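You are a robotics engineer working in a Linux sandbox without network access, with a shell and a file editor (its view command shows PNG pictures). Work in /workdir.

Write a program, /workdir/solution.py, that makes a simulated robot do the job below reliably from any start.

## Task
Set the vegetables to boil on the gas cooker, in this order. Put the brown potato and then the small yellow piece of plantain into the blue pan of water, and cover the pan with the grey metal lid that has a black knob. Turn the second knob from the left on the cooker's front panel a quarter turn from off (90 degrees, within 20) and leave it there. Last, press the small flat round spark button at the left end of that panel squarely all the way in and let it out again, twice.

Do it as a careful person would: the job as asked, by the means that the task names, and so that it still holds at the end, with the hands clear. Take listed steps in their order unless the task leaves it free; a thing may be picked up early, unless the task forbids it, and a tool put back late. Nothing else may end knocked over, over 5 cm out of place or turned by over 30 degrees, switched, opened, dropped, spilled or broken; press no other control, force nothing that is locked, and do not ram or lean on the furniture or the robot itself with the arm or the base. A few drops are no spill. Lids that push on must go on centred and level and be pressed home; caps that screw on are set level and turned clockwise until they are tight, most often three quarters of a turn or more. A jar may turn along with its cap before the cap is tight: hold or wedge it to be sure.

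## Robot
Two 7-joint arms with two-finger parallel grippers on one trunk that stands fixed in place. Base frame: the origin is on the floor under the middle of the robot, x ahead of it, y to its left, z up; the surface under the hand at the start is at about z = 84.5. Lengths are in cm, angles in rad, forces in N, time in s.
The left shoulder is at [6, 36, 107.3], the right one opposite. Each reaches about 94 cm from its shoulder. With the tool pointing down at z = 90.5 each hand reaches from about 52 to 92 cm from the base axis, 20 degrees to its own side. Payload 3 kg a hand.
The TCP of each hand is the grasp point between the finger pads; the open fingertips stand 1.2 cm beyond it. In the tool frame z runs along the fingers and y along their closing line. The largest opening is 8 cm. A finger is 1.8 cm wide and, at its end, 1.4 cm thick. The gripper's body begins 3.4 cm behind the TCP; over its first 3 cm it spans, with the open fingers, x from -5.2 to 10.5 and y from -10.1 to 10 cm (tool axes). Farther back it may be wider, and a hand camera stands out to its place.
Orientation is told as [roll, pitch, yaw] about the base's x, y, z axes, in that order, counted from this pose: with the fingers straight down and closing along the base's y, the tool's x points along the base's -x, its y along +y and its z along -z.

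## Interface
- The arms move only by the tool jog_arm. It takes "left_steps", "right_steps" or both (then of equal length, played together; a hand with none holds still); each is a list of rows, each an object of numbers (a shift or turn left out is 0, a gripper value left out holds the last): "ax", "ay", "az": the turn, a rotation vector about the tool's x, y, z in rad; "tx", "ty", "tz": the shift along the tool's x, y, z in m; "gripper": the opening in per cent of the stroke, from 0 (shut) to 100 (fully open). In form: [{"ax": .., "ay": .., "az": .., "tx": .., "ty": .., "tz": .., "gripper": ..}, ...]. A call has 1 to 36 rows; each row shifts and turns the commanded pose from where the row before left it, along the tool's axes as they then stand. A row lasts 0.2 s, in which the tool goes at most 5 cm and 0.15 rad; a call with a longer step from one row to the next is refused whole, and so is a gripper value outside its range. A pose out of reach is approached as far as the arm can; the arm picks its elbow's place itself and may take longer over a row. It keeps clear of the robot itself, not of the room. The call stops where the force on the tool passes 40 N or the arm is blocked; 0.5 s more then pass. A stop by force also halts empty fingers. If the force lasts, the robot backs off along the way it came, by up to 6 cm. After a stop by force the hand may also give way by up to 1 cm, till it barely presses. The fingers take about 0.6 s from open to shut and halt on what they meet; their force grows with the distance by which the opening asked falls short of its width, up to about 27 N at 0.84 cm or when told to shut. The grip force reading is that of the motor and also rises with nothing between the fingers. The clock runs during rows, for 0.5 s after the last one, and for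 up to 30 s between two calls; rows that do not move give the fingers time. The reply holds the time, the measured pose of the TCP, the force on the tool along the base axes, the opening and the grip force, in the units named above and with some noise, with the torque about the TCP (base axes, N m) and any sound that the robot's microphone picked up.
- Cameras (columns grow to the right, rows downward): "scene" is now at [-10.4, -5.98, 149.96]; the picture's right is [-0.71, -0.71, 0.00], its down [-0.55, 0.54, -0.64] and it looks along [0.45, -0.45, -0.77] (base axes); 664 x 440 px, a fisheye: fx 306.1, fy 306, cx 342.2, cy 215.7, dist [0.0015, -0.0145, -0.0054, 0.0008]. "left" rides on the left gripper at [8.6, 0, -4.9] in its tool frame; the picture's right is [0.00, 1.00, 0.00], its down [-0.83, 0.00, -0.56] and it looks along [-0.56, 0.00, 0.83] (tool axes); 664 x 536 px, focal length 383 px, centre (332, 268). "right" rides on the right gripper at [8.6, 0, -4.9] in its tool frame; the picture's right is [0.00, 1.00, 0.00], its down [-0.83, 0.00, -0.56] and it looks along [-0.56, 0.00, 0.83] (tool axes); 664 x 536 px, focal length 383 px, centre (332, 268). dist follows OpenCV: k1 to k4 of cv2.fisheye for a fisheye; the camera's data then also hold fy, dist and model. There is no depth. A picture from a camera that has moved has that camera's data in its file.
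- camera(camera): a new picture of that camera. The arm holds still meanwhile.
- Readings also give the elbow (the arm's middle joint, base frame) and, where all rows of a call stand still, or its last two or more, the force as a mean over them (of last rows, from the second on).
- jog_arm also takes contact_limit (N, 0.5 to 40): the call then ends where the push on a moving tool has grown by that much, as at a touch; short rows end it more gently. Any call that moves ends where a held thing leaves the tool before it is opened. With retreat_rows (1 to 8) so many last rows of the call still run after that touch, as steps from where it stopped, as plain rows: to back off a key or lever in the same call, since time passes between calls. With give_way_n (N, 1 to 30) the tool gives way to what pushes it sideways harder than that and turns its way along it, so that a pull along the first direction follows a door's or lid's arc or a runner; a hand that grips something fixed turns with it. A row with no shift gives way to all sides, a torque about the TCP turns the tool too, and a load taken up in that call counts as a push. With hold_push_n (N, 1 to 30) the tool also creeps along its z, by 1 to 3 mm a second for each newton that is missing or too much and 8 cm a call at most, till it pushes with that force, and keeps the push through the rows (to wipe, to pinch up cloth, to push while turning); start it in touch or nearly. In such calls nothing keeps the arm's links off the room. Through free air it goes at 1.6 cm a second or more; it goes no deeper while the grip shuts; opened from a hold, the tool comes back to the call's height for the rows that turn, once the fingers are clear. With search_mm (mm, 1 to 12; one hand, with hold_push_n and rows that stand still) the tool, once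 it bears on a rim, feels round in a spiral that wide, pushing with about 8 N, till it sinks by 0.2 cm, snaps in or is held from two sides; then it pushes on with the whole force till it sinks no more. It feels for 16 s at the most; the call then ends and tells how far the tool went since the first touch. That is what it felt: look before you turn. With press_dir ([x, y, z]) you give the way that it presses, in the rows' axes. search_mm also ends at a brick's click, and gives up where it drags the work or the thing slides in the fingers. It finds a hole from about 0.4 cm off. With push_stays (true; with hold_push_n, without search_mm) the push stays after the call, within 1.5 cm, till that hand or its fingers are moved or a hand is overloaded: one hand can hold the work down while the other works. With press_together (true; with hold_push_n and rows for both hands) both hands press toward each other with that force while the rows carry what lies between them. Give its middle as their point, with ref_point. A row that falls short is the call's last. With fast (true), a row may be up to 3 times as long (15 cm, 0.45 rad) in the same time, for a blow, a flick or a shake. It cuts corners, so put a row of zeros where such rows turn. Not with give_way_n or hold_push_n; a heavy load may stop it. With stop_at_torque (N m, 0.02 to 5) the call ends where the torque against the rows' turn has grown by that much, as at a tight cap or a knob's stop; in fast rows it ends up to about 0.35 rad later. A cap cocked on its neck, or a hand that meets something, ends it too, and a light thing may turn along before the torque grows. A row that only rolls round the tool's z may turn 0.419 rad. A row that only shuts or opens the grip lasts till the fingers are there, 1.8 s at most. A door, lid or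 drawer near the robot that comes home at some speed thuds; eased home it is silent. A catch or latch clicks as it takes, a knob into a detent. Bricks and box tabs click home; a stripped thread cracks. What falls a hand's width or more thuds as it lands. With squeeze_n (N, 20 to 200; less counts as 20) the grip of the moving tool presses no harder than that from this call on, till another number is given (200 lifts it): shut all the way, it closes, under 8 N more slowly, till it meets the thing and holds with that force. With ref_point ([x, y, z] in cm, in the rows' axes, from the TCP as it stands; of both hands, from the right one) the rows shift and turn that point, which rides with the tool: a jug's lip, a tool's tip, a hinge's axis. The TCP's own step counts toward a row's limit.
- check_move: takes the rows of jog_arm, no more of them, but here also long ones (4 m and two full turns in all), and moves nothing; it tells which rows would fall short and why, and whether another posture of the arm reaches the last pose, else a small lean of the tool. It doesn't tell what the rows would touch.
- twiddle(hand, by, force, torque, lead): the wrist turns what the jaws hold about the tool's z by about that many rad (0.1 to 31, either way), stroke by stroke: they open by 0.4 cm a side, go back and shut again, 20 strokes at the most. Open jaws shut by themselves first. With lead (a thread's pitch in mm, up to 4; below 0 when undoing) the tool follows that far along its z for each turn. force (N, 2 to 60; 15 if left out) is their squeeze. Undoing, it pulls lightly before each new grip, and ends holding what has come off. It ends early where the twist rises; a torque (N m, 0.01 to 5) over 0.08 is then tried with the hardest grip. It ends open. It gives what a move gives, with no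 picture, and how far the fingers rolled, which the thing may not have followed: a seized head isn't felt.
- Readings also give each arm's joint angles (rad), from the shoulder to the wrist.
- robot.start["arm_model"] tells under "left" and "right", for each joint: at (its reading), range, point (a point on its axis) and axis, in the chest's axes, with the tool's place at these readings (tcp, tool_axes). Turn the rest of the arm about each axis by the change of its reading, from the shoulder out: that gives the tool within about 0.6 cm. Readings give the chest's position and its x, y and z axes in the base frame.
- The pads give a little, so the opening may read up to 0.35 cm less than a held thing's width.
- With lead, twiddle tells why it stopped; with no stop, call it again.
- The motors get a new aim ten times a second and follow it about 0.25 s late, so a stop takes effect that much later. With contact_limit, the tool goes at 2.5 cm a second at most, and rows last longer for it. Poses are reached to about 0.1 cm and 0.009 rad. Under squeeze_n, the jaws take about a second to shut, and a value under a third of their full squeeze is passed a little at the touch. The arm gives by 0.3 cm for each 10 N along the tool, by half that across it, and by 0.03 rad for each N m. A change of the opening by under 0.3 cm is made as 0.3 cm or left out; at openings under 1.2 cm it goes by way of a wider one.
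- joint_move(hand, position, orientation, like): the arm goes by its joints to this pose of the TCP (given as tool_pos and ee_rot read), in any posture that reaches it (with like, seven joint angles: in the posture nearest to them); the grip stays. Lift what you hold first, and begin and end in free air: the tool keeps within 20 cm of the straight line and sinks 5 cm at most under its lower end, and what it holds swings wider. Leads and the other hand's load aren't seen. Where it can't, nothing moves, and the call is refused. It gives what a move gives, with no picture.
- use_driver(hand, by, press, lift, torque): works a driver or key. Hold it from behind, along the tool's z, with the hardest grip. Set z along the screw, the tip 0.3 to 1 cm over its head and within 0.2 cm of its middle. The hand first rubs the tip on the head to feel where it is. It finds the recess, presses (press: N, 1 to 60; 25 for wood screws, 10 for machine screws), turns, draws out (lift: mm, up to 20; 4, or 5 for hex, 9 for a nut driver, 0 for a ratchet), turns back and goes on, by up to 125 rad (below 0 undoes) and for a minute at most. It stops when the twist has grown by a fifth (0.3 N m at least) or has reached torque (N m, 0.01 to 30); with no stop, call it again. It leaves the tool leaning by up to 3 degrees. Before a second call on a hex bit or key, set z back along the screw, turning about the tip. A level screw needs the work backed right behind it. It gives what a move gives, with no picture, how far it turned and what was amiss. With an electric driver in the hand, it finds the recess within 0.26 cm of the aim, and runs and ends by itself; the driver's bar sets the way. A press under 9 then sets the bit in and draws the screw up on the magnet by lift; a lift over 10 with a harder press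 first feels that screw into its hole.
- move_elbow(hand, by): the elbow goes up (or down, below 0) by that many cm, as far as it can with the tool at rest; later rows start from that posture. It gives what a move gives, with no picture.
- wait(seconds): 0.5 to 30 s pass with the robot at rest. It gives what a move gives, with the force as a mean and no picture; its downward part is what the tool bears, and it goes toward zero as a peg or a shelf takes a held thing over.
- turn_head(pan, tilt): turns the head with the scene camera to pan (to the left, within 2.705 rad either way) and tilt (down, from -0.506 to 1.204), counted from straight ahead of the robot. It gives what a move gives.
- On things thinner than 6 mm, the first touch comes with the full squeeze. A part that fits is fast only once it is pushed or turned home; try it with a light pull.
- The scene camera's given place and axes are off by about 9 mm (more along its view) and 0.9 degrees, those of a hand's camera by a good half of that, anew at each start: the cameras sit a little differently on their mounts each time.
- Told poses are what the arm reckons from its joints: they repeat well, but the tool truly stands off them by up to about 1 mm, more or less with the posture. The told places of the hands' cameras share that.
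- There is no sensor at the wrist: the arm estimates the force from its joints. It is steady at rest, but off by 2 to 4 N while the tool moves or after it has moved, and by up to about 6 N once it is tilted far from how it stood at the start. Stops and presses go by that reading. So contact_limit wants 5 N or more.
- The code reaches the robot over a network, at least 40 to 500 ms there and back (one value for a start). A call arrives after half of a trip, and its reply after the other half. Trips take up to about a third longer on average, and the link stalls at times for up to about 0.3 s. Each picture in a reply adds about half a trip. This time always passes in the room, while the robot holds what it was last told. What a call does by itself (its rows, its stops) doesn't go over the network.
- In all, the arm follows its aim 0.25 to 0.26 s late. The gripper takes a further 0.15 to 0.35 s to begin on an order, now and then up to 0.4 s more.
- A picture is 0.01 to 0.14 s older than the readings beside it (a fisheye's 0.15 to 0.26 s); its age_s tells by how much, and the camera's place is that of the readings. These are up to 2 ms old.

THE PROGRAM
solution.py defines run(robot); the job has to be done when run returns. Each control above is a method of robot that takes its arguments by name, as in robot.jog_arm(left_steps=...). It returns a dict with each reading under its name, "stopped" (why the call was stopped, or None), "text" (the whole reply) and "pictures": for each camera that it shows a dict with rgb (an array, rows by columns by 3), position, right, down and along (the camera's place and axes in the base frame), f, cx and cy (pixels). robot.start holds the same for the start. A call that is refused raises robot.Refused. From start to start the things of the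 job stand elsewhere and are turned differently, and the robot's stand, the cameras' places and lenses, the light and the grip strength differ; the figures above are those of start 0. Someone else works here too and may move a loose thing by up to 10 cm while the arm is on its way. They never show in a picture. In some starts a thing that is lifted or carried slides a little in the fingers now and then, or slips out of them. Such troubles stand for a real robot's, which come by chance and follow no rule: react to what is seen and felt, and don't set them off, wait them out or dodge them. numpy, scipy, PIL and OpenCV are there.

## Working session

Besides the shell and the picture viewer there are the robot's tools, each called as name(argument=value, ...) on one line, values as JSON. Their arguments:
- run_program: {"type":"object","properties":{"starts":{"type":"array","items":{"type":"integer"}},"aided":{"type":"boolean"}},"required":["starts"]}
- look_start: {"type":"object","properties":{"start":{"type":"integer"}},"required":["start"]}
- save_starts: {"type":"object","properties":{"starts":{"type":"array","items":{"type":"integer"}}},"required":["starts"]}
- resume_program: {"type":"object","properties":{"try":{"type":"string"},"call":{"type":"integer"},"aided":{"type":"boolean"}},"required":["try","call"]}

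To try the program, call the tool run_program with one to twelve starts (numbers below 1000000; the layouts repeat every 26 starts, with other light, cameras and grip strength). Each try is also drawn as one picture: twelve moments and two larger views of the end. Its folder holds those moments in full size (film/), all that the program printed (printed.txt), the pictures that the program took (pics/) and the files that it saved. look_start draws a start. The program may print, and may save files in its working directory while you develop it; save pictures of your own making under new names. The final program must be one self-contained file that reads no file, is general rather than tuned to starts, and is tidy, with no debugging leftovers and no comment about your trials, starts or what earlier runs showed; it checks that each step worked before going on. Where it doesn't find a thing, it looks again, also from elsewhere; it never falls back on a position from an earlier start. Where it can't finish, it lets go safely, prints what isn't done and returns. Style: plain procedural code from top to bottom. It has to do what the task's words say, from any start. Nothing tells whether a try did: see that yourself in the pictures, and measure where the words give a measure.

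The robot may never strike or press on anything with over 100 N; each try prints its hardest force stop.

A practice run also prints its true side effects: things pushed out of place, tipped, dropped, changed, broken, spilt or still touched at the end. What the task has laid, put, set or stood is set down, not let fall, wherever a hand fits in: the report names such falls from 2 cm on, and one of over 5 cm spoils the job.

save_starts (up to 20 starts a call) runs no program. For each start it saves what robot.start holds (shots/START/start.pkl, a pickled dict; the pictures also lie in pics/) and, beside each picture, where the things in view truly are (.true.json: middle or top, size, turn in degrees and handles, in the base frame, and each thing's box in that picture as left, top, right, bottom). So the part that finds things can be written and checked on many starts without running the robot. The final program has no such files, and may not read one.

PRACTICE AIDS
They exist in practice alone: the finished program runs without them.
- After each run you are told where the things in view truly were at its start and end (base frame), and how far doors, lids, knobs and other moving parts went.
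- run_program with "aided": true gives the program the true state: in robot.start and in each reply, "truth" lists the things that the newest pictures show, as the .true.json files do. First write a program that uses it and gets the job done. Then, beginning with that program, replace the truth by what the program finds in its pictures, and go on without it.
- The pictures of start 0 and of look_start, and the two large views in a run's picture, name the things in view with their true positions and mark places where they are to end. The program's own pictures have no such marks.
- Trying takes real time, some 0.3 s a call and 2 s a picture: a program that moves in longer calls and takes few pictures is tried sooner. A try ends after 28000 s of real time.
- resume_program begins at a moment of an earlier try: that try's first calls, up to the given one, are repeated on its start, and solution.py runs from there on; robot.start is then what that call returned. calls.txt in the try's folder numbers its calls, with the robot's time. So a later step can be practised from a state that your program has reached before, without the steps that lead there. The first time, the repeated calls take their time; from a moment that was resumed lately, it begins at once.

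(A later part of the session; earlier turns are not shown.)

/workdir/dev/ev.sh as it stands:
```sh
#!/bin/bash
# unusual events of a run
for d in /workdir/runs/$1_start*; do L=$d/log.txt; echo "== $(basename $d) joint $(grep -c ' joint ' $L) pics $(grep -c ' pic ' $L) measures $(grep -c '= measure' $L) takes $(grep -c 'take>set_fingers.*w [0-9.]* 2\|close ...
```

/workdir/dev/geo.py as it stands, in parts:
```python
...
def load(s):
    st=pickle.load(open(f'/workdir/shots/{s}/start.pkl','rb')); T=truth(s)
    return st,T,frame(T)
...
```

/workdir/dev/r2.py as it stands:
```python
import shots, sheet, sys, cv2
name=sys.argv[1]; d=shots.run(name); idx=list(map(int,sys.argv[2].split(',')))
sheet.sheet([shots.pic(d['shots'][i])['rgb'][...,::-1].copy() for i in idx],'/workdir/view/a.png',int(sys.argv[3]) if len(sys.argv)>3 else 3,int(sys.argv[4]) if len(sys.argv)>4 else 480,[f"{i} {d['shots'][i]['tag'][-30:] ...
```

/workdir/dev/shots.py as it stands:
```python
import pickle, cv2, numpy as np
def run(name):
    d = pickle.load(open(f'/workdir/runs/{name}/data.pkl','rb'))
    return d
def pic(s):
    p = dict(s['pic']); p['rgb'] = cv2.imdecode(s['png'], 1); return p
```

```bash
cd /workdir/dev; ./ev.sh 134 190 6 | grep -v "search>\|= sight"; grep -l leant /workdir/runs/134_*/log.txt; grep -v "= glimpse\|= sight\|pan_rim\| pic \|look_round" /workdir/runs/134_start344/log.txt | sed -n '1,62p' | cut -c1-150
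```

```text
== 134_start338 joint 72 pics 38 measures 4 takes 1 All steps are done.
157 t246 jog_a l set_fingers [-2.0, 0.3, 80.6] w 1.47 0.1 F [-2.4, -1.5, 0.5] STOP row 1 (left hand): the force on the tool passed its limit at 40 N (the readings are from after the 
== 134_start339 joint 56 pics 43 measures 5 takes 3 All steps are done.
   = still_there right plantain -> False cpu 0.1
== 134_start340 joint 54 pics 34 measures 4 takes 1 All steps are done.
  REFUSED joint_move cover_pan>locate>inspect>look_round>reach_view>reach>park>travel it found no way there; nothing moved right [-1.52, -1.52, 0.08, 2.89, 0.23, 0.91, -0.86] [[-1.35, -0.5, 
== 134_start341 joint 57 pics 34 measures 4 takes 1 All steps are done.
== 134_start342 joint 57 pics 39 measures 4 takes 1 All steps are done.
== 134_start343 joint 70 pics 35 measures 4 takes 1 All steps are done.
== 134_start344 joint 114 pics 88 measures 11 takes 0 Stopped: the potato could not be put into the pan. Not done: potato into the pan
   = still_there left potato -> False cpu 0.6
   = still_there left potato -> False cpu 0.1
   = still_there left potato -> False cpu 0.1
== 134_start345 joint 84 pics 34 measures 4 takes 3 All steps are done.
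== 134_start346 joint 51 pics 45 measures 4 takes 1 All steps are done.
== 134_start347 joint 61 pics 39 measures 5 takes 1 All steps are done.
   = still_there right plantain -> False cpu 0.1
== 134_start348 joint 42 pics 39 measures 4 takes 3 All steps are done.
== 134_start349 joint 43 pics 35 measures 4 takes 1 All steps are done.
79 t128 jog_a l lower_into_pan>jog [19.6, 9.4, 95.9] w 3.34 11.0 F [1.4, -0.3, 0.0] STOP row 12 (left hand): the force on the tool changed by as much as was asked; the commanded pose now l
   = find_hob -> [0.15, [53.38, -13.98, 0.0], [[1.0, -0.0, 0.0], [0.0, 1.0, 0.0], [0.0, 0.0, 1.0]]] cpu 1.7
   = find_hob -> [0.29, [52.96, -13.91, 0.0], [[1.0, -0.01, 0.0], [0.01, 1.0, 0.0], [0.0, 0.0, 1.0]]] cpu 1.8
   = origin [ 52.95569719 -13.90719122   0.        ] 0.5
   = reach -> {'hand': 'right', 'cost': 0.0, 'total': 1.37} cpu 0.7
   = pan_handle -> [-0.0, -1.0, 0.0] cpu 0.1
   = reach -> {'hand': 'left', 'cost': 1.0, 'total': 1.73} cpu 1.2
   = measure potato -> {'place': [10.43, 35.0, 91.85], 'closing': 0.87} cpu 0.0
32 t53 jog_a l take>reach>jog [10.4, 35.0, 100.8] w 8.01 0.1 F [0.8, -2.4, 1.0] 
   = reach -> {'hand': 'left', 'firm': np.True_, 'cost': 0.0, 'total': 0.45} cpu 0.1
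   = still_there left potato -> True cpu 0.6
34 t54 jog_a l take>set_fingers [10.5, 35.0, 100.9] w 8.01 0.1 F [1.0, -2.4, 0.4] 
35 t55 jog_a l take>jog [10.5, 35.0, 96.9] w 8.01 0.0 F [-0.8, -0.7, 0.4] 
   = still_there left potato -> False cpu 0.6
37 t57 jog_a l take>release>set_fingers [10.5, 35.0, 96.8] w 8.01 0.0 F [-1.0, -0.5, 0.4] 
38 t58 jog_a l take>release>jog [10.3, 35.0, 100.8] w 8.01 0.0 F [0.1, -0.5, 0.5] 
39 t58 jog_a l take>release>set_fingers [10.4, 35.0, 100.8] w 8.01 0.0 F [0.0, -0.5, 0.8] 
   = reach -> {'hand': 'left', 'cost': 0.0, 'total': 0.44} cpu 0.1
   = reach -> {'hand': 'left', 'cost': 0.0, 'total': 0.82} cpu 0.1
   = reach -> {'hand': 'left', 'cost': 0.0, 'total': 0.72} cpu 0.1
   = reach -> {'hand': 'left', 'cost': 0.0, 'total': 0.8} cpu 0.1
56 t78 jog_a l locate>search>reach>jog [7.9, 33.5, 107.3] w 8.01 0.0 F [-1.4, 0.0, 0.9] 
   = reach -> {'hand': 'left', 'cost': 0.0, 'total': 0.77} cpu 0.0
   = reach -> {'hand': 'left', 'cost': 0.0, 'total': 0.58} cpu 0.2
   = reach -> {'hand': 'left', 'cost': 0.0, 'total': 0.79} cpu 0.1
   = reach -> {'hand': 'left', 'cost': 0.0, 'total': 0.61} cpu 0.1
   = measure potato -> {'place': [10.81, 35.0, 93.36], 'closing': 0.26} cpu 0.0
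76 t97 joint l take>reach>travel [9.8, 39.7, 104.6] w 8.01 0.2 F [-2.2, -0.7, 1.0] 
77 t98 joint l take>reach>travel [8.8, 38.6, 99.7] w 8.01 0.0 F [-1.1, -1.3, 0.5] 
78 t100 joint l take>reach>travel [10.9, 35.0, 102.4] w 8.01 0.1 F [-0.6, 0.3, -1.9] 
   = reach -> {'hand': 'left', 'firm': np.True_, 'cost': 0.0, 'total': 1.38} cpu 0.2
   = still_there left potato -> False cpu 0.1
   = reach -> {'hand': 'left', 'cost': 0.0, 'total': 0.83} cpu 0.6
   = reach -> {'hand': 'left', 'cost': 0.0, 'total': 0.74} cpu 0.2
   = reach -> {'hand': 'left', 'cost': 0.0, 'total': 0.65} cpu 0.2
   = measure potato -> {'place': [7.75, 43.97, 91.93], 'closing': 1.22} cpu 0.0
99 t125 jog_a l take>reach>jog [7.8, 44.0, 100.9] w 8.01 0.1 F [-1.5, 0.1, 1.8] 
   = reach -> {'hand': 'left', 'firm': np.True_, 'cost': 0.0, 'total': 0.81} cpu 0.1
   = still_there left potato -> False cpu 0.1
   = reach -> {'hand': 'left', 'cost': 0.0, 'total': 0.47} cpu 0.2
   = reach -> {'hand': 'left', 'cost': 0.0, 'total': 0.74} cpu 0.1
   = reach -> {'hand': 'left', 'cost': 0.0, 'total': 0.79} cpu 0.2
   = reach -> {'hand': 'left', 'cost': 0.0, 'total': 0.67} cpu 0.1
119 t146 jog_a l locate>search>reach>jog [7.8, 33.5, 107.3] w 8.01 0.1 F [-1.9, 0.5, 0.0] 
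   = reach -> {'hand': 'left', 'cost': 0.0, 'total': 0.66} cpu 0.1
   = reach -> {'hand': 'left', 'cost': 0.0, 'total': 0.5} cpu 0.1
   = measure potato -> {'place': [10.64, 35.08, 93.01], 'closing': 3.58} cpu 0.0
128 t158 jog_a l take>reach>jog [10.6, 35.1, 102.0] w 8.01 0.1 F [-1.2, -0.1, -0.5] 
   = reach -> {'hand': 'left', 'firm': np.True_, 'cost': 0.0, 'total': 1.13} cpu 0.1
   = still_there left potato -> False cpu 0.1
   = reach -> {'hand': 'left', 'cost': 0.0, 'total': 0.76} cpu 0.6
   = reach -> {'hand': 'left', 'cost': 0.0, 'total': 0.59} cpu 0.2
   = reach -> {'hand': 'left', 'cost': 0.0, 'total': 0.57} cpu 0.1
   = measure potato -> None cpu 0.0
   = reach -> {'hand': 'left', 'cost': 0.0, 'total': 0.39} cpu 0.2
   = measure potato -> {'place': [10.97, 34.79, 90.9], 'closing': 2.44} cpu 0.0
154 t185 joint l take>reach>travel [8.6, 42.2, 110.7] w 8.01 0.0 F [-1.0, 0.8, -1.5] 
155 t186 joint l take>reach>travel [2.1, 57.0, 105.3] w 8.01 0.1 F [-0.2, 1.7, 0.6] 
156 t189 joint l take>reach>travel [3.8, 53.7, 98.1] w 8.01 0.0 F [-0.6, 0.0, 0.9] 
157 t190 joint l take>reach>travel [4.4, 49.0, 91.9] w 8.01 0.1 F [-0.4, 0.1, 0.9] 
158 t191 joint l take>reach>travel [9.6, 43.1, 97.8] w 8.01 0.1 F [-1.3, -0.2, 1.1] 
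159 t192 joint l take>reach>travel [11.0, 34.8, 99.9] w 8.01 0.1 F [-0.9, 0.4, -0.5] 
   = reach -> {'hand': 'left', 'firm': np.True_, 'cost': 0.0, 'total': 1.34} cpu 0.3
```

```bash
cd /workdir/dev; grep "= glimpse\|= sight\| pic \|= measure\|still" /workdir/runs/134_start344/log.txt | sed -n '1,75p' | cut -c1-110; python r2.py 134_start344 3,4,5,6,7,8 3 440
```

```text
   = glimpse potato -> None cpu 0.1
   = glimpse plantain -> None cpu 0.1
   = glimpse lid -> [25.87, -17.32, 91.7] cpu 0.1
   = glimpse potato -> [10.27, 34.67, 91.2] cpu 0.1
   = glimpse plantain -> [10.65, 34.93, 89.9] cpu 0.1
12 pic 0 right put_in_pan>view_pan>look_round>snap
14 pic 1 right put_in_pan>view_pan>look_round>snap
16 pic 2 right put_in_pan>view_pan>look_round>snap
27 pic 3 left put_in_pan>locate>inspect>look_round>snap
   = glimpse plantain -> [11.8, 34.7, 89.9] cpu 0.0
   = glimpse potato -> [10.65, 35.09, 91.2] cpu 0.0
   = sight potato -> {'place': [10.69, 35.05, 91.2]} cpu 0.1
29 pic 4 left put_in_pan>locate>inspect>look_round>snap
   = glimpse plantain -> [11.28, 34.99, 89.9] cpu 0.0
   = glimpse potato -> [10.9, 34.8, 91.2] cpu 0.0
   = sight potato -> {'place': [10.47, 35.03, 91.2]} cpu 0.1
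31 pic 5 left put_in_pan>locate>inspect>look_round>snap
   = glimpse plantain -> [11.0, 35.61, 89.9] cpu 0.0
   = glimpse potato -> [10.9, 34.95, 91.2] cpu 0.0
   = sight potato -> {'place': [10.14, 34.9, 91.2]} cpu 0.1
   = measure potato -> {'place': [10.43, 35.0, 91.85], 'closing': 0.87} cpu 0.0
33 pic 6 left put_in_pan>take>still_there>snap
   = glimpse potato -> [10.09, 35.42, 91.85] cpu 0.0
   = sight potato -> {'place': [10.02, 35.61, 91.85]} cpu 0.1
   = still_there left potato -> True cpu 0.6
36 pic 7 left put_in_pan>take>still_there>snap
   = glimpse potato -> [9.82, 35.75, 91.85] cpu 0.0
   = sight potato -> {'place': [8.78, 36.88, 91.85]} cpu 0.0
   = still_there left potato -> False cpu 0.6
42 pic 8 left put_in_pan>locate>inspect>look_round>snap
   = glimpse plantain -> [11.66, 34.75, 89.9] cpu 0.0
   = glimpse potato -> [10.43, 35.19, 91.85] cpu 0.0
   = sight potato -> {'place': [10.37, 35.36, 91.85]} cpu 0.1
44 pic 9 left put_in_pan>locate>inspect>look_round>snap
   = glimpse plantain -> [11.4, 34.75, 89.9] cpu 0.0
   = glimpse potato -> [6.91, 43.39, 91.85] cpu 0.0
   = sight potato -> {'place': [8.2, 43.73, 91.85]} cpu 0.1
48 pic 10 left put_in_pan>locate>inspect>look_round>snap
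   = glimpse plantain -> [10.89, 35.03, 89.9] cpu 0.0
   = glimpse potato -> [10.36, 35.75, 91.85] cpu 0.0
   = sight potato -> {'place': [10.36, 35.75, 91.85]} cpu 0.1
52 pic 11 left put_in_pan>locate>inspect>look_round>snap
   = glimpse plantain -> [10.91, 34.68, 89.9] cpu 0.0
   = glimpse potato -> [7.43, 43.78, 91.85] cpu 0.0
   = sight potato -> {'place': [8.28, 43.55, 91.85]} cpu 0.1
55 pic 12 left put_in_pan>locate>inspect>look_round>snap
   = glimpse plantain -> [10.7, 34.86, 89.9] cpu 0.0
   = glimpse potato -> [10.43, 35.33, 91.85] cpu 0.0
   = sight potato -> {'place': [10.43, 35.33, 91.85]} cpu 0.1
57 pic 13 left put_in_pan>locate>search>snap
   = glimpse potato -> [10.83, 34.96, 91.2] cpu 0.1
61 pic 14 left put_in_pan>locate>inspect>look_round>snap
   = glimpse plantain -> [11.43, 34.49, 89.9] cpu 0.0
   = glimpse potato -> [10.81, 34.79, 91.2] cpu 0.0
   = sight potato -> {'place': [11.19, 34.65, 91.2]} cpu 0.1
63 pic 15 left put_in_pan>locate>inspect>look_round>snap
   = glimpse plantain -> [10.81, 35.27, 89.9] cpu 0.0
   = glimpse potato -> [9.16, 41.55, 91.2] cpu 0.0
   = sight potato -> {'place': [9.16, 41.55, 91.2]} cpu 0.1
67 pic 16 left put_in_pan>locate>inspect>look_round>snap
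   = glimpse plantain -> [11.51, 34.74, 89.9] cpu 0.0
   = glimpse potato -> [10.74, 34.64, 91.2] cpu 0.0
   = sight potato -> {'place': [11.44, 34.2, 91.2]} cpu 0.1
71 pic 17 left put_in_pan>locate>inspect>look_round>snap
   = glimpse plantain -> [11.49, 34.5, 89.9] cpu 0.0
   = glimpse potato -> [10.86, 34.56, 91.2] cpu 0.0
   = sight potato -> {'place': [10.87, 34.86, 91.2]} cpu 0.1
73 pic 18 left put_in_pan>locate>inspect>look_round>snap
   = glimpse plantain -> [10.78, 35.29, 89.9] cpu 0.0
   = glimpse potato -> [10.83, 34.55, 91.2] cpu 0.0
   = sight potato -> {'place': [10.34, 36.04, 91.2]} cpu 0.1
75 pic 19 left put_in_pan>locate>inspect>look_round>snap
   = glimpse plantain -> [10.7, 34.33, 89.9] cpu 0.0
   = glimpse potato -> [11.04, 34.54, 91.2] cpu 0.0
   = sight potato -> {'place': [10.93, 34.56, 91.2]} cpu 0.1
```

View /workdir/view/a.png

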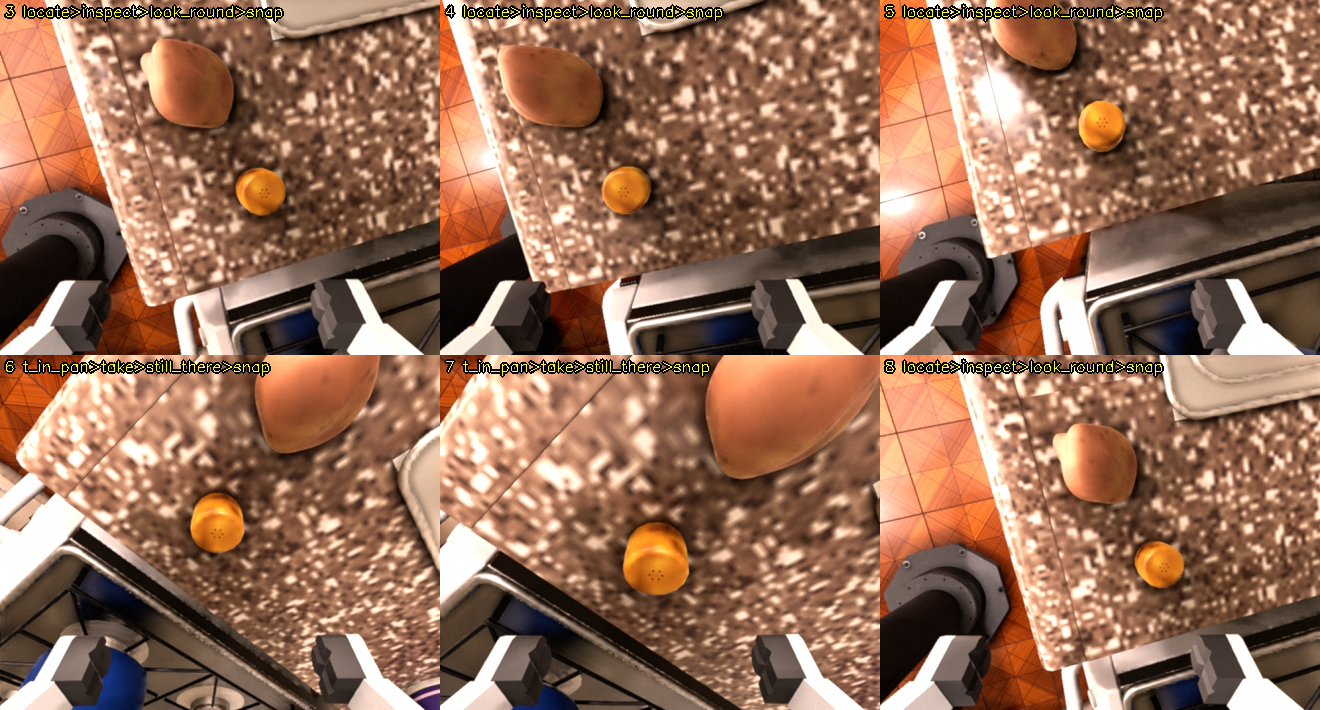

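```bash
cd /workdir/dev; sed -n '/^15[0-9] /,/^166 /p' /workdir/runs/134_start338/log.txt | cut -c1-330 | head -30; ls /workdir/runs/*/data.pkl | wc -l; ls /workdir/shots | wc -l; ls *.py; cat w12.py | head -40; nproc; df -h /workdir | tail -1
```

```text
150 t234 joint l view_panel>reach_view>reach>travel [-7.4, 6.0, 90.3] w 8.01 0.1 F [1.9, -0.5, -1.3] 
   = reach -> {'hand': 'left', 'cost': 1.83, 'total': 2.41} cpu 0.1
151 pic 35 left turn_knob>view_panel>snap
   = read_panel -> 0.42 cpu 0.0
152 t237 joint l reach>travel [1.2, 11.5, 100.2] w 8.01 0.0 F [0.4, -1.4, -1.3] 
153 t239 joint l reach>travel [5.7, 16.2, 110.6] w 8.01 0.0 F [0.7, -2.8, -2.0] 
154 t240 joint l reach>travel [-2.8, -0.8, 84.0] w 8.01 0.0 F [2.0, -2.9, -0.1] 
   = reach -> {'hand': 'left', 'cost': 6.5, 'total': 10.82} cpu 1.1
155 t242 jog_a l set_fingers [-2.8, -0.8, 84.1] w 2.59 0.0 F [1.6, -2.4, -0.5] 
156 t245 jog_a l jog [-2.2, -0.0, 80.5] w 2.59 0.1 F [-0.5, -1.0, 3.9] 
157 t246 jog_a l set_fingers [-2.0, 0.3, 80.6] w 1.47 0.1 F [-2.4, -1.5, 0.5] STOP stopped in row 1 (left hand): the force on the tool passed its limit at 40 N (the readings are from after the 
158 t249 jog_a l jog [-2.0, 0.5, 80.6] w 1.61 1.9 F [3.9, 6.1, 5.0] 
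159 t251 jog_a l set_fingers [-2.1, 0.5, 80.6] w 2.55 0.1 F [-0.5, -1.9, -2.4] 
160 t253 jog_a l jog [-3.8, 2.5, 81.1] w 2.55 0.1 F [1.0, -3.4, -0.5] 
161 t254 jog_a l set_fingers [-3.8, 2.5, 81.1] w 8.01 0.0 F [0.8, -3.3, -0.5] 
162 t256 joint l view_panel>reach_view>reach>travel [-5.1, 5.8, 81.4] w 8.01 0.1 F [-0.7, -3.5, -0.5] 
163 t257 joint l view_panel>reach_view>reach>travel [-4.8, 5.7, 87.3] w 8.01 0.0 F [0.6, -3.2, -2.1] 
164 t258 joint l view_panel>reach_view>reach>travel [-4.8, 12.4, 83.0] w 8.01 0.2 F [0.1, -2.0, 0.0] 
165 t260 joint l view_panel>reach_view>reach>travel [-7.7, 17.5, 78.8] w 8.01 0.0 F [-0.3, -1.4, -0.3] 
166 t262 joint l view_panel>reach_view>reach>travel [-7.5, 6.1, 90.2] w 8.01 0.0 F [1.1, -1.0, -1.6] 
109
72
ba.py
data.py
e1.py
e2.py
e3.py
ed.py
fake.py
gap.py
geo.py
lib.py
map1.py
map2.py
map3.py
r1.py
r2.py
r3.py
sheet.py
shots.py
sol_127.py
strip.py
t1.py
t10.py
t11.py
t12.py
t13.py
t13b.py
t14.py
t15.py
t16.py
t17.py
t18.py
t19.py
t2.py
t20.py
t21.py
t22.py
t23.py
t24.py
t25.py
t26.py
t3.py
t4.py
t5.py
t6.py
t7.py
t8.py
t9.py
tab.py
v1.py
v10.py
v11.py
v12.py
v13.py
v14.py
v2.py
v3.py
v4.py
v5.py
v6.py
v7.py
v8.py
v9.py
w1.py
w10.py
w11.py
w12.py
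w13.py
w14.py
w15.py
w16.py
w17.py
w18.py
w19.py
w2.py
w20.py
w3.py
w4.py
w5.py
w6.py
w7.py
w8.py
w9.py
import sys, glob, os, numpy as np, shots
from multiprocessing import Pool
src="\n\n".join(open('src/'+f).read() for f in "a_kin.py b_plan.py c_move.py d1_cam.py d2_hob.py d3_things.py e_ways.py g_job.py".split())
src=src.replace("    local = to_cooker(world, grid)\n    possible","    LAST.update(s=scores.copy(),g=grid)\n    local = to_cooker(world, grid)\n    possible")
S={'LAST':{}}; exec(src,S)
def one(d):
    D=shots.run(os.path.basename(d)); out=[]; stage=0; last=''
    for i,s in enumerate(D['shots']):
        if s['tag'].endswith('lower_into_pan>snap'):
            stage=2 if s['r'][s['hand']+'_gripper_width']<4 else 1
        if 'view_pan>' in s['tag'] and not d.endswith('226'):
            h=s['hand']; p=S['develop'](shots.pic(s),np.median(s['state']['mounts'][h],axis=0),s['r'][h+'_gripper_width']); rim=S['pan_rim'](p)
            if rim is None: continue
            row=[]
            for name in ('potato','plantain'):
                g=S['glimpse'](s['state'],p,name); L=S['LAST']; m=np.linalg.norm((L['g']-rim)[...,:2],axis=-1)<6.9
                row+= [L['s'][m].max(), g is not None and S['apart'](g,rim)<6.9]
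            out.append((os.path.basename(d),i,stage,*row))
    return out
if __name__=='__main__':
    with Pool(2) as P: R=sum(P.map(one,sorted(sum((glob.glob(f'/workdir/runs/{a}_*') for a in sys.argv[1:]),[]))),[])
    for st in range(3):
        A=np.array([r[3:] for r in R if r[2]==st],float)
        print(st,len(A),'potato',np.percentile(A[:,0],[0,5,50,95,100]).round(2),A[:,1].mean().round(3),'plantain',np.percentile(A[:,2],[0,5,50,95,100]).round(2),A[:,3].mean().round(3))
    print([r[:2] for r in R if (r[2]>=1)!=r[4] or (r[2]==2)!=r[6]])
2
/dev/vda        252G  7.8G   74G  10% /
```

```bash
cd /workdir/dev; cat shots.py; sed -n '/^12[5-9] /,/^151 /p' /workdir/runs/134_start338/log.txt | grep -v "joint" | cut -c1-330 | tail -22; python r2.py 134_start338 34,35,36 3 440
```

```text
import pickle, cv2, numpy as np
def run(name):
    d = pickle.load(open(f'/workdir/runs/{name}/data.pkl','rb'))
    return d
def pic(s):
    p = dict(s['pic']); p['rgb'] = cv2.imdecode(s['png'], 1); return p
   = glimpse lid -> [18.57, 6.27, 100.2] cpu 0.0
   = sight lid -> {'place': [18.65, 6.64, 100.2]} cpu 0.0
127 t192 jog_a r locate>inspect>look_round>jog [13.4, -3.5, 109.6] w 7.94 0.0 F [1.3, -0.4, 1.0] 
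128 pic 33 right cover_pan>locate>inspect>look_round>snap
   = pan_rim -> None cpu 0.0
   = glimpse lid -> [18.78, 6.46, 100.2] cpu 0.0
   = sight lid -> {'place': [18.57, 6.56, 100.2]} cpu 0.0
   = measure lid -> {'place': [18.65, 6.63, 100.18], 'closing': None} cpu 0.0
133 t205 jog_a l view_panel>reach_view>reach>jog [-7.5, 5.9, 90.2] w 8.01 0.0 F [0.0, -0.7, -0.7] 
   = reach -> {'hand': 'left', 'cost': 2.83, 'total': 3.88} cpu 0.2
134 pic 34 left turn_knob>view_panel>snap
   = read_panel -> 0.0 cpu 0.0
   = reach -> {'hand': 'left', 'cost': 2.47, 'total': 8.84} cpu 1.5
140 t216 jog_a l set_fingers [-3.1, 0.3, 83.5] w 2.55 0.1 F [1.0, -3.5, -0.7] 
141 t219 jog_a l jog [-2.0, 0.0, 80.2] w 2.55 0.0 F [0.3, -1.6, 0.5] 
142 t220 jog_a l set_fingers [-2.0, 0.1, 80.2] w 1.01 19.6 F [1.0, 0.0, 0.5] 
143 t222 jog_a l jog [-2.0, 0.2, 80.2] w 1.08 19.6 F [2.1, 2.9, -0.7] left hand out of reach, approached as far as the arm can: row 5 (row 5: the arm would meet the robot's body; short by 0.0 cm and 0.052 rad) 
144 t223 jog_a l set_fingers [-2.0, 0.2, 80.2] w 2.55 0.0 F [-0.2, -2.0, -1.6] 
145 t224 jog_a l jog [-2.0, 0.2, 80.3] w 2.55 0.0 F [0.6, -3.0, -1.6] left hand out of reach, approached as far as the arm can: row 1 (row 1: the arm would meet the robot's body; short by 0.2 cm and 0.07 rad) 
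146 t226 jog_a l set_fingers [-2.0, 0.2, 80.3] w 8.01 0.0 F [0.6, -3.0, -1.7] 
   = reach -> {'hand': 'left', 'cost': 1.83, 'total': 2.41} cpu 0.1
151 pic 35 left turn_knob>view_panel>snap
```

View /workdir/view/a.png

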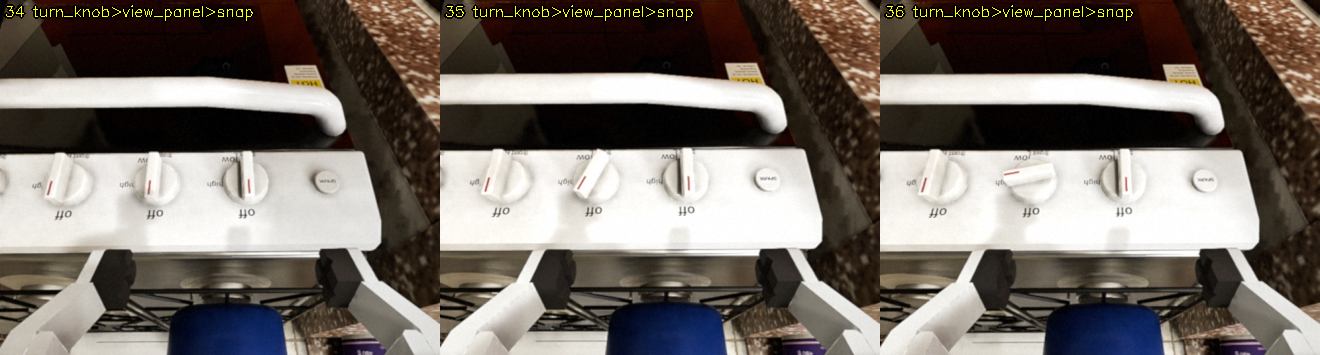

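```bash
cd /workdir/dev; sed -n '/^166 /,/^200 /p' /workdir/runs/134_start338/log.txt | grep -v "joint" | cut -c1-260 | head -24; grep -c "out of reach" /workdir/runs/1[23]*/log.txt | grep -v ":0"; grep -h "out of reach" /workdir/runs/1[23]*/log.txt | sed 's/ w [0-9].*approached as far as the arm can//' | cut -c1-200 | head -20;  grep -h "force on the tool passed" /workdir/runs/1[0-3]*/log.txt | cut -c1-100; sed -n '/^140 /,/^146 /p' /workdir/runs/134_start338/log.txt >/dev/null; python - <<'EOF'
import shots,numpy as np
D=shots.run('134_start338')
for i in (34,35,36): s=D['shots'][i]; print(s['r']['left_joint angles'],s['r']['right_joint angles'],s['state']['origin'])
EOF
```

```text
   = reach -> {'hand': 'left', 'cost': 1.83, 'total': 2.41} cpu 0.2
167 pic 36 left turn_knob>view_panel>snap
   = read_panel -> 1.38 cpu 0.0
   = reach -> {'hand': 'left', 'cost': 1.46, 'total': 4.28} cpu 1.3
173 t275 jog_a l set_fingers [-3.9, 1.9, 80.7] w 2.59 0.1 F [-0.2, -2.7, -0.9] 
174 t278 jog_a l jog [-1.9, 0.0, 80.2] w 2.59 0.1 F [-0.2, -1.1, -1.6] 
175 t279 jog_a l set_fingers [-1.8, 0.0, 80.4] w 1.01 20.3 F [0.9, -0.9, 0.6] 
176 t280 jog_a l jog [-1.8, 0.0, 80.3] w 0.98 20.4 F [0.9, 0.7, 3.2] heard: click 
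177 t282 jog_a l set_fingers [-1.8, 0.0, 80.3] w 2.59 0.1 F [-0.4, -1.4, -2.0] 
178 t283 jog_a l jog [-4.0, 2.1, 80.7] w 2.59 0.1 F [1.2, -3.3, -2.0] 
179 t284 jog_a l set_fingers [-4.0, 2.1, 80.6] w 7.98 0.0 F [0.9, -2.5, -2.0] 
   = reach -> {'hand': 'left', 'cost': 1.83, 'total': 2.58} cpu 0.3
184 pic 37 left turn_knob>view_panel>snap
   = read_panel -> 1.58 cpu 0.0
   = reach -> {'hand': 'left', 'cost': 0.0, 'total': 0.94} cpu 0.2
189 t299 jog_a l set_fingers [-3.7, 15.3, 80.7] w 0.0 15.3 F [0.7, -2.8, -0.6] 
190 t300 jog_a l press_once>jog [-1.3, 15.3, 80.1] w 0.0 16.0 F [-0.7, -3.0, -1.2] 
191 t302 jog_a l press_once [-1.1, 15.3, 80.0] w 0.0 15.4 F [-0.9, -2.0, -0.9] 
192 t303 jog_a l press_once [-1.0, 15.3, 80.0] w 0.0 15.5 F [0.2, -3.0, -0.9] 
193 t305 jog_a l press_once [-0.8, 15.2, 80.0] w 0.0 15.7 F [-0.9, -2.4, -1.1] 
194 t306 jog_a l press_once [-0.7, 15.2, 79.9] w 0.0 15.8 F [-1.1, -1.8, -1.0] 
195 t307 jog_a l press_once [-0.6, 15.2, 79.9] w 0.0 15.5 F [-1.4, -0.8, -1.5] heard: click 
196 t310 jog_a l press_once [-0.4, 15.2, 79.8] w 0.0 15.8 F [-8.9, 9.5, 3.1] 
197 t312 jog_a l press_once>jog [-1.8, 15.4, 80.2] w 0.0 16.0 F [2.4, -3.2, -2.1] 
/workdir/runs/131_start286/log.txt:2
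/workdir/runs/134_start338/log.txt:2
145 t292 jog_a l jog [-1.9, 0.2, 80.2]: row 5 (row 5: the arm would meet the robot's body; short by 0.0 cm and 0.07 rad) 
147 t295 jog_a l jog [-2.0, 0.2, 80.2]: row 1 (row 1: the arm would meet the robot's body; short by 0.2 cm and 0.087 rad) 
143 t222 jog_a l jog [-2.0, 0.2, 80.2]: row 5 (row 5: the arm would meet the robot's body; short by 0.0 cm and 0.052 rad) 
145 t224 jog_a l jog [-2.0, 0.2, 80.3]: row 1 (row 1: the arm would meet the robot's body; short by 0.2 cm and 0.07 rad) 
181 t268 jog_a l press_once [-0.9, 15.3, 80.0] w 0.0 0.0 F [-4.0, 2.4, 1.7] STOP stopped in row 3 (l
165 t282 jog_a l press_once [-0.6, 15.3, 79.9] w 0.93 1.7 F [-1.9, 2.9, 1.1] STOP stopped in row 2 (
207 t401 jog_a l press_once [-0.5, 15.4, 79.9] w 0.57 3.3 F [-2.6, 3.6, -2.6] STOP stopped in row 2 
181 t302 jog_a l press_once [-0.7, 15.4, 80.0] w 0.0 30.7 F [-0.9, 0.4, 0.9] STOP stopped in row 2 (
6 t16 joint l survey>search>reach>travel [9.0, 81.3, 109.2] w 8.0 0.0 F [-1.1, 1.1, -0.4] STOP stopp
157 t246 jog_a l set_fingers [-2.0, 0.3, 80.6] w 1.47 0.1 F [-2.4, -1.5, 0.5] STOP stopped in row 1 
[0.948, 0.703, 0.358, 1.621, -0.675, 0.614, 0.918] [-1.937, -0.499, -0.058, 2.599, -0.024, 1.302, -0.771] [ 3.14421524e+01 -4.38857029e+01  1.42108547e-14]
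[0.494, 1.007, 1.021, 1.557, -1.293, 0.939, 1.145] [-1.936, -0.499, -0.058, 2.597, -0.026, 1.302, -0.77] [ 3.17512685e+01 -4.40028928e+01  1.42108547e-14]
[0.517, 0.976, 0.979, 1.559, -1.251, 0.916, 1.14] [-1.934, -0.499, -0.059, 2.599, -0.026, 1.302, -0.77] [ 3.17898838e+01 -4.39781821e+01  1.42108547e-14]
```

View /workdir/runs/134_start338/film.png

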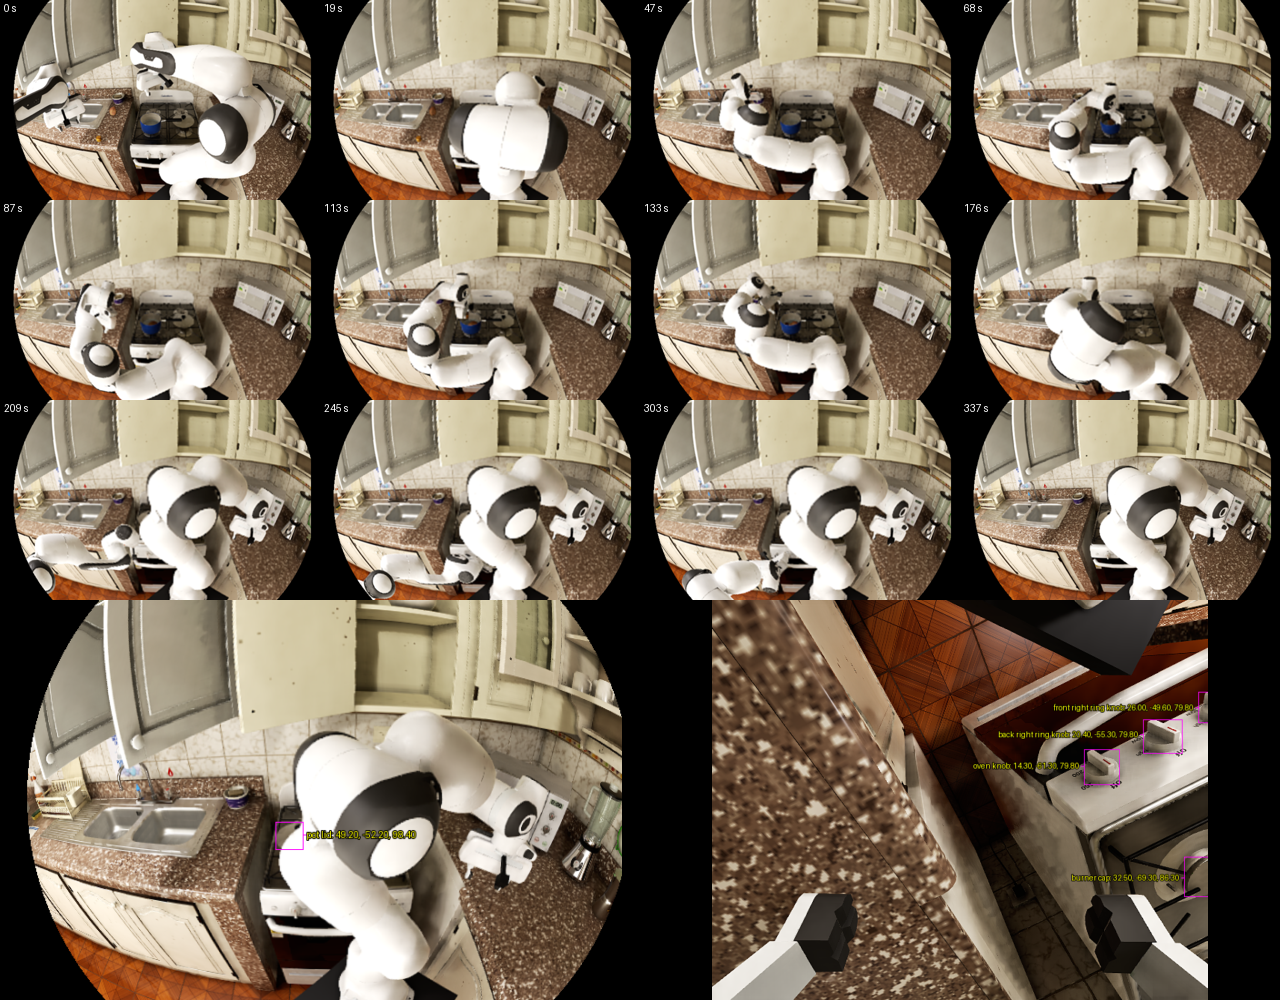

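```bash
cd /workdir/dev; cat > c1.py <<'EOF'
# gather colour statistics of potato, plantain and worktop in all inspection pictures
import sys, glob, os, pickle, numpy as np, shots, cv2
from multiprocessing import Pool
src="\n\n".join(open('src_131/'+f).read() for f in "a_kin.py b_plan.py c_move.py d1_cam.py d2_hob.py d3_things.py e_ways.py g_job.py".split())
S={}; exec(src,S)
def one(d):
    name=os.path.basename(d)
    try: D=shots.run(name)
    except Exception: return []
    out=[]; sh=D['shots']
    for i,s in enumerate(sh):
        if s['tag'].endswith('put_in_pan>take>still_there>snap') and i>3 and 'inspect' in sh[i-1]['tag'] and 'mounts' in s['state']:
            th=s['state']['things']
            for n in ('potato','plantain'):
                if 'closing' not in th.get(n,{}): continue
                place=th[n]['place']
                if name=='134_start344':
                    if len(out)>3: continue
                for j in (i-3,i-2,i-1):
                    t=sh[j]; h=t['hand']
                    p=S['develop'](shots.pic(t),np.median(t['state']['mounts'][h],axis=0),t['r'][h+'_gripper_width'])
                    lines=S['sight_lines'](p,np.moveaxis(np.indices(p['tones'].shape[:2])[::-1],0,-1))
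                    c=S['to_cooker'](t['state'],S['on_level'](p,lines,88.5)); m=(c[...,0]>0)&(c[...,1]>27)&(c[...,1]<55)&(c[...,0]<46)
                    bg=np.nanmedian(p['tones'][m],axis=0) if m.sum()>500 else np.full(3,np.nan)
                    T=p['tones']; gx=T[...,1]-(T[...,0]+T[...,2])/2
                    items=[(n,place)]
                    if name=='134_start344': items=[('potato',np.array([60.1,30.1,91.2])),('plantain',np.array([63.7,20.8,89.9]))]
                    for nn,pl in items:
                        px=S['project'](p,pl+S['level_grid'](0,1.0 if nn=='plantain' else 1.6,0.1)@p['axes'].T)
                        v=S['values_at'](T,px).reshape(-1,3); v=v[np.isfinite(v).all(1)]
                        if len(v)<100: continue
                        out.append(dict(run=name,j=j,name=nn,hand=h,v=v[::7],bg=bg,gx_top=np.nanmedian(gx[m]) if m.sum()>500 else np.nan,gx_all=np.nanmedian(gx),gx_low=np.nanmedian(gx[np.abs(T[...,0]-T[...,2])<0.7])))
    return out
if __name__=='__main__':
    dirs=[os.path.dirname(x) for x in sorted(glob.glob('/workdir/runs/*/data.pkl'))]
    with Pool(2) as P: R=sum(P.map(one,dirs),[])
    pickle.dump(R,open('c1.pkl','wb')); print(len(R),len({r['run'].split('_')[1] for r in R}))
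EOF
time python c1.py 2>&1 | tail -3; cat > c2.py <<'EOF'
import pickle,numpy as np
np.set_printoptions(precision=2,suppress=True,linewidth=200)
R=pickle.load(open('c1.pkl','rb'))
def gx(v): return v[...,1]-(v[...,0]+v[...,2])/2
F={'gx':lambda r:gx(r['v']),'gx-top':lambda r:gx(r['v'])-r['gx_top'],'gx-all':lambda r:gx(r['v'])-r['gx_all'],'gx-low':lambda r:gx(r['v'])-r['gx_low'],
   'g-b':lambda r:r['v'][:,1]-r['v'][:,2],'g-b-bg':lambda r:r['v'][:,1]-r['v'][:,2]-(r['bg'][1]-r['bg'][2]),
   'r-b':lambda r:r['v'][:,0]-r['v'][:,2],'r-b-bg':lambda r:r['v'][:,0]-r['v'][:,2]-(r['bg'][0]-r['bg'][2]),
   '1.6(g-b)-(r-b)':lambda r:r['v'][:,1]-r['v'][:,2]-0.4*(r['v'][:,0]-r['v'][:,2])}
for k,f in F.items():
    print(k)
    for n,q in (('potato',90),('plantain',10)):
        x=np.array([np.percentile(f(r),q) for r in R if r['name']==n and r['run']!='134_start344']); y=np.array([np.percentile(f(r),q) for r in R if r['name']==n and r['run']=='134_start344'])
        print('   ',n,np.nanpercentile(x,[0,1,10,50,90,99,100]),'| 344:',y[:3])
for k in ('gx_top','gx_all','gx_low'): print(k,np.nanpercentile([r[k] for r in R],[0,1,10,50,90,99,100]),[round(float(r[k]),2) for r in R if r['run']=='134_start344'][:3])
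print(np.nanpercentile([r['bg'][0]-r['bg'][2] for r in R],[0,1,10,50,90,99,100]),[r['bg'] for r in R if r['run']=='134_start344'][:1])
EOF
python c2.py
```

```text
    raise self._value
TypeError: list indices must be integers or slices, not str
real	0m17.482s
user	0m26.255s
sys	0m3.697s
Traceback (most recent call last):
  File "/workdir/dev/c2.py", line 3, in <module>
    R=pickle.load(open('c1.pkl','rb'))
                  ~~~~^^^^^^^^^^^^^^^
FileNotFoundError: [Errno 2] No such file or directory: 'c1.pkl'
```

```bash
cd /workdir/dev; sed -i "s/    out=\[\]; sh=D\['shots'\]/    if not isinstance(D,dict) or 'shots' not in D: return []\n    out=[]; sh=D['shots']/" c1.py; time python c1.py 2>&1 | tail -12 | cut -c1-200; python c2.py
```

```text
609 81
gx
    potato [-0.12 -0.09 -0.06 -0.    0.05  0.09  0.12] | 344: [-0.06 -0.03 -0.06]
    plantain [-0.12  0.09  0.2   0.29  0.35  0.42  0.45] | 344: [ 0.1   0.04 -0.16]
gx-top
    potato [-0.1  -0.07 -0.04  0.01  0.06  0.09  0.1 ] | 344: [0.06 0.09 0.07]
    plantain [-0.04  0.12  0.23  0.31  0.36  0.4   0.42] | 344: [ 0.22  0.16 -0.02]
gx-all
    potato [-0.11 -0.08 -0.04 -0.    0.06  0.08  0.09] | 344: [0.06 0.09 0.06]
    plantain [-0.05  0.12  0.23  0.31  0.35  0.4   0.41] | 344: [ 0.22  0.16 -0.03]
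gx-low
    potato [-0.11 -0.1  -0.06 -0.02  0.04  0.08  0.08] | 344: [ 0.01  0.   -0.02]
    plantain [-0.08  0.11  0.21  0.29  0.35  0.4   0.41] | 344: [ 0.17  0.07 -0.11]
g-b
    potato [0.48 0.53 0.59 0.67 0.76 0.86 0.89] | 344: [0.75 0.78 0.78]
    plantain [1.04 1.07 1.29 1.47 1.58 1.68 1.82] | 344: [1.64 1.55 1.61]
g-b-bg
    potato [0.24 0.26 0.29 0.34 0.4  0.48 0.55] | 344: [0.32 0.36 0.34]
    plantain [0.75 0.78 0.97 1.14 1.24 1.32 1.38] | 344: [1.21 1.13 1.17]
r-b
    potato [1.05 1.13 1.26 1.38 1.59 1.84 1.93] | 344: [2.02 1.68 1.92]
    plantain [1.69 1.86 2.08 2.3  2.51 2.87 3.13] | 344: [2.99 2.94 3.08]
r-b-bg
    potato [0.56 0.58 0.62 0.69 0.84 1.01 1.07] | 344: [0.91 0.59 0.78]
    plantain [1.04 1.22 1.42 1.61 1.77 2.01 2.22] | 344: [1.89 1.85 1.94]
1.6(g-b)-(r-b)
    potato [0.02 0.05 0.08 0.13 0.18 0.23 0.27] | 344: [0.11 0.13 0.11]
    plantain [0.1  0.3  0.43 0.53 0.59 0.65 0.69] | 344: [0.41 0.36 0.24]
gx_top [-0.13 -0.09 -0.05 -0.02  0.02  0.05  0.06] [-0.12, -0.12, -0.12]
gx_all [-0.12 -0.09 -0.05 -0.01  0.03  0.06  0.06] [-0.12, -0.12, -0.12]
gx_low [-0.09 -0.07 -0.04 -0.    0.04  0.07  0.09] [-0.07, -0.07, -0.04]
[0.35 0.37 0.56 0.69 0.84 1.08 1.14] [array([ 0.09, -0.58, -1.01], dtype=float32)]
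real	0m15.633s
user	0m26.830s
sys	0m2.189s
```

```bash
cd /workdir/dev; grep -B3 "plantain_in_hand.*False" /workdir/runs/*/log.txt | grep " w [0-9]" | sed 's#/workdir/runs/##' | cut -c1-170 | head; cat > c3.py <<'EOF'
import sys, glob, os, pickle, numpy as np, shots, cv2
from multiprocessing import Pool
from c1 import S
np.set_printoptions(precision=2,suppress=True,linewidth=200)
def one(d):
    name=os.path.basename(d)
    try: D=shots.run(name)
    except Exception: return []
    if not isinstance(D,dict) or 'shots' not in D: return []
    out=[]
    for i,s in enumerate(D['shots']):
        if 'mounts' not in s.get('state',{}) or not s['state']['mounts'] or not s['state']['mounts'].get(s['hand']): continue
        h=s['hand']; w=dict(readings=s['r'])
        if 'plantain_in_hand' in s['tag']:
            p=S['develop'](shots.pic(s),np.median(s['state']['mounts'][h],axis=0),s['r'][h+'_gripper_width'])
            pos,ax=S['tool_pose'](w,h)
            px=S['project'](p,pos+S['level_grid'](0,0.7,0.1)@p['axes'].T+0.8*ax[:,2])
            out.append(('hand',name,i,s['r'][h+'_grip_force'],np.nanmedian(S['values_at'](p['tones'],px),axis=(0,1))))
        elif 'view_panel' in s['tag'] or 'inspect' in s['tag'] and i%3==0:
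            p=S['develop'](shots.pic(s),np.median(s['state']['mounts'][h],axis=0),s['r'][h+'_gripper_width'])
            lines=S['sight_lines'](p,np.moveaxis(np.indices(p['tones'].shape[:2])[::-1],0,-1))
            c=S['to_cooker'](s['state'],S['on_level'](p,lines,88.5)); T=p['tones']
            m=(c[...,0]<-4)&(T[...,0]-T[...,2]>1.3)
            if m.sum()>5000: v=T[m]; out.append(('floor',name,i,0,v[np.argsort(v[:,1]-v[:,2]-0.4*(v[:,0]-v[:,2]))[int(0.9*len(v))]]))
    return out
if __name__=='__main__':
    dirs=[os.path.dirname(x) for x in sorted(glob.glob('/workdir/runs/*/data.pkl'))]
    with Pool(2) as P: R=sum(P.map(one,dirs),[])
    pickle.dump(R,open('c3.pkl','wb'))
    Q=[0,1,10,50,90,99,100]
    P_=[('potato',r['run'],r['j'],0,np.median(r['v'],0)) for r in pickle.load(open('c1.pkl','rb')) if r['name']=='potato']
    L_=[('plantain',r['run'],r['j'],0,np.median(r['v'],0)) for r in pickle.load(open('c1.pkl','rb')) if r['name']=='plantain']
    for k in ('hand','floor','potato','plantain'):
        v=np.array([r[4] for r in R+P_+L_ if r[0]==k]); print(k,len(v))
        print('  g-b',np.percentile(v[:,1]-v[:,2],Q),'gx',np.percentile(v[:,1]-(v[:,0]+v[:,2])/2,Q),'mix',np.percentile(v[:,1]-v[:,2]-0.4*(v[:,0]-v[:,2]),Q))
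    print(np.percentile([r[3] for r in R if r[0]=='hand'],Q))
    print([(r[1],r[2],r[3],r[4]) for r in R if r[0]=='hand' and (r[3]<3 or r[4][1]-r[4][2]<1.0)])
EOF
python c3.py
```

```text
022_start36/log.txt-58 t104 wait r take>close_gently [33.3, 33.8, 90.8] w 2.41 0.0 F [0.8, 1.8, 0.3] 
022_start36/log.txt-59 t106 jog_a r take>jog [33.2, 33.9, 91.8] w 2.41 0.0 F [2.6, 1.1, -0.3] 
022_start4/log.txt-73 t115 wait r take>close_gently [13.6, 37.7, 90.9] w 2.4 0.1 F [0.7, 1.3, 0.1] 
022_start4/log.txt-74 t116 jog_a r take>jog [13.5, 37.8, 91.8] w 2.4 0.0 F [1.3, -0.1, -0.6] 
126_start250/log.txt-100 t190 wait r take>close_gently [10.7, 37.9, 90.6] w 3.33 11.1 F [-0.7, 2.2, -1.4] 
126_start250/log.txt-101 t192 jog_a r take>jog [10.7, 37.9, 91.4] w 3.29 11.4 F [-1.5, 0.7, -0.1] 
126_start250/log.txt-120 t222 wait r take>close_gently [10.7, 37.9, 90.6] w 3.31 9.5 F [0.0, 1.8, 1.6] 
126_start250/log.txt-121 t224 jog_a r take>jog [10.7, 37.9, 91.4] w 3.31 9.7 F [0.9, 1.3, -1.2] 
126_start250/log.txt-141 t256 wait r take>close_gently [10.7, 37.6, 90.6] w 3.3 10.7 F [-0.9, 1.1, -0.1] 
126_start250/log.txt-142 t258 jog_a r take>jog [10.7, 37.6, 91.3] w 3.3 10.6 F [-1.0, 0.8, -1.6] 
hand 276
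  g-b [1.03 1.07 1.36 1.52 1.73 1.88 2.14] gx [0.12 0.21 0.3  0.4  0.48 0.55 0.64] mix [0.3  0.39 0.51 0.62 0.73 0.78 0.88]
floor 229
  g-b [0.42 0.48 0.63 0.86 1.29 1.46 1.69] gx [-0.42 -0.37 -0.31 -0.22  0.    0.13  0.2 ] mix [-0.17 -0.15 -0.09 -0.    0.25  0.4   0.46]
potato 297
  g-b [0.34 0.38 0.47 0.57 0.67 0.75 0.81] gx [-0.26 -0.23 -0.18 -0.1  -0.03  0.01  0.04] mix [-0.11 -0.1  -0.04  0.04  0.1   0.15  0.19]
plantain 312
  g-b [1.34 1.42 1.5  1.58 1.71 1.84 1.93] gx [-0.03  0.14  0.29  0.35  0.41  0.48  0.51] mix [0.33 0.47 0.54 0.6  0.66 0.74 0.74]
[ 2.2   3.67  6.9   9.2  11.1  16.3  17.8 ]
[('029_start16', 25, 2.6, array([-0.54, -1.24, -2.8 ], dtype=float32)), ('029_start16', 26, 2.2, array([-0.56, -1.26, -2.83], dtype=float32)), ('029_start16', 27, 2.7, array([-1.16, -1.83, -3.31], dtype=float32))]
```

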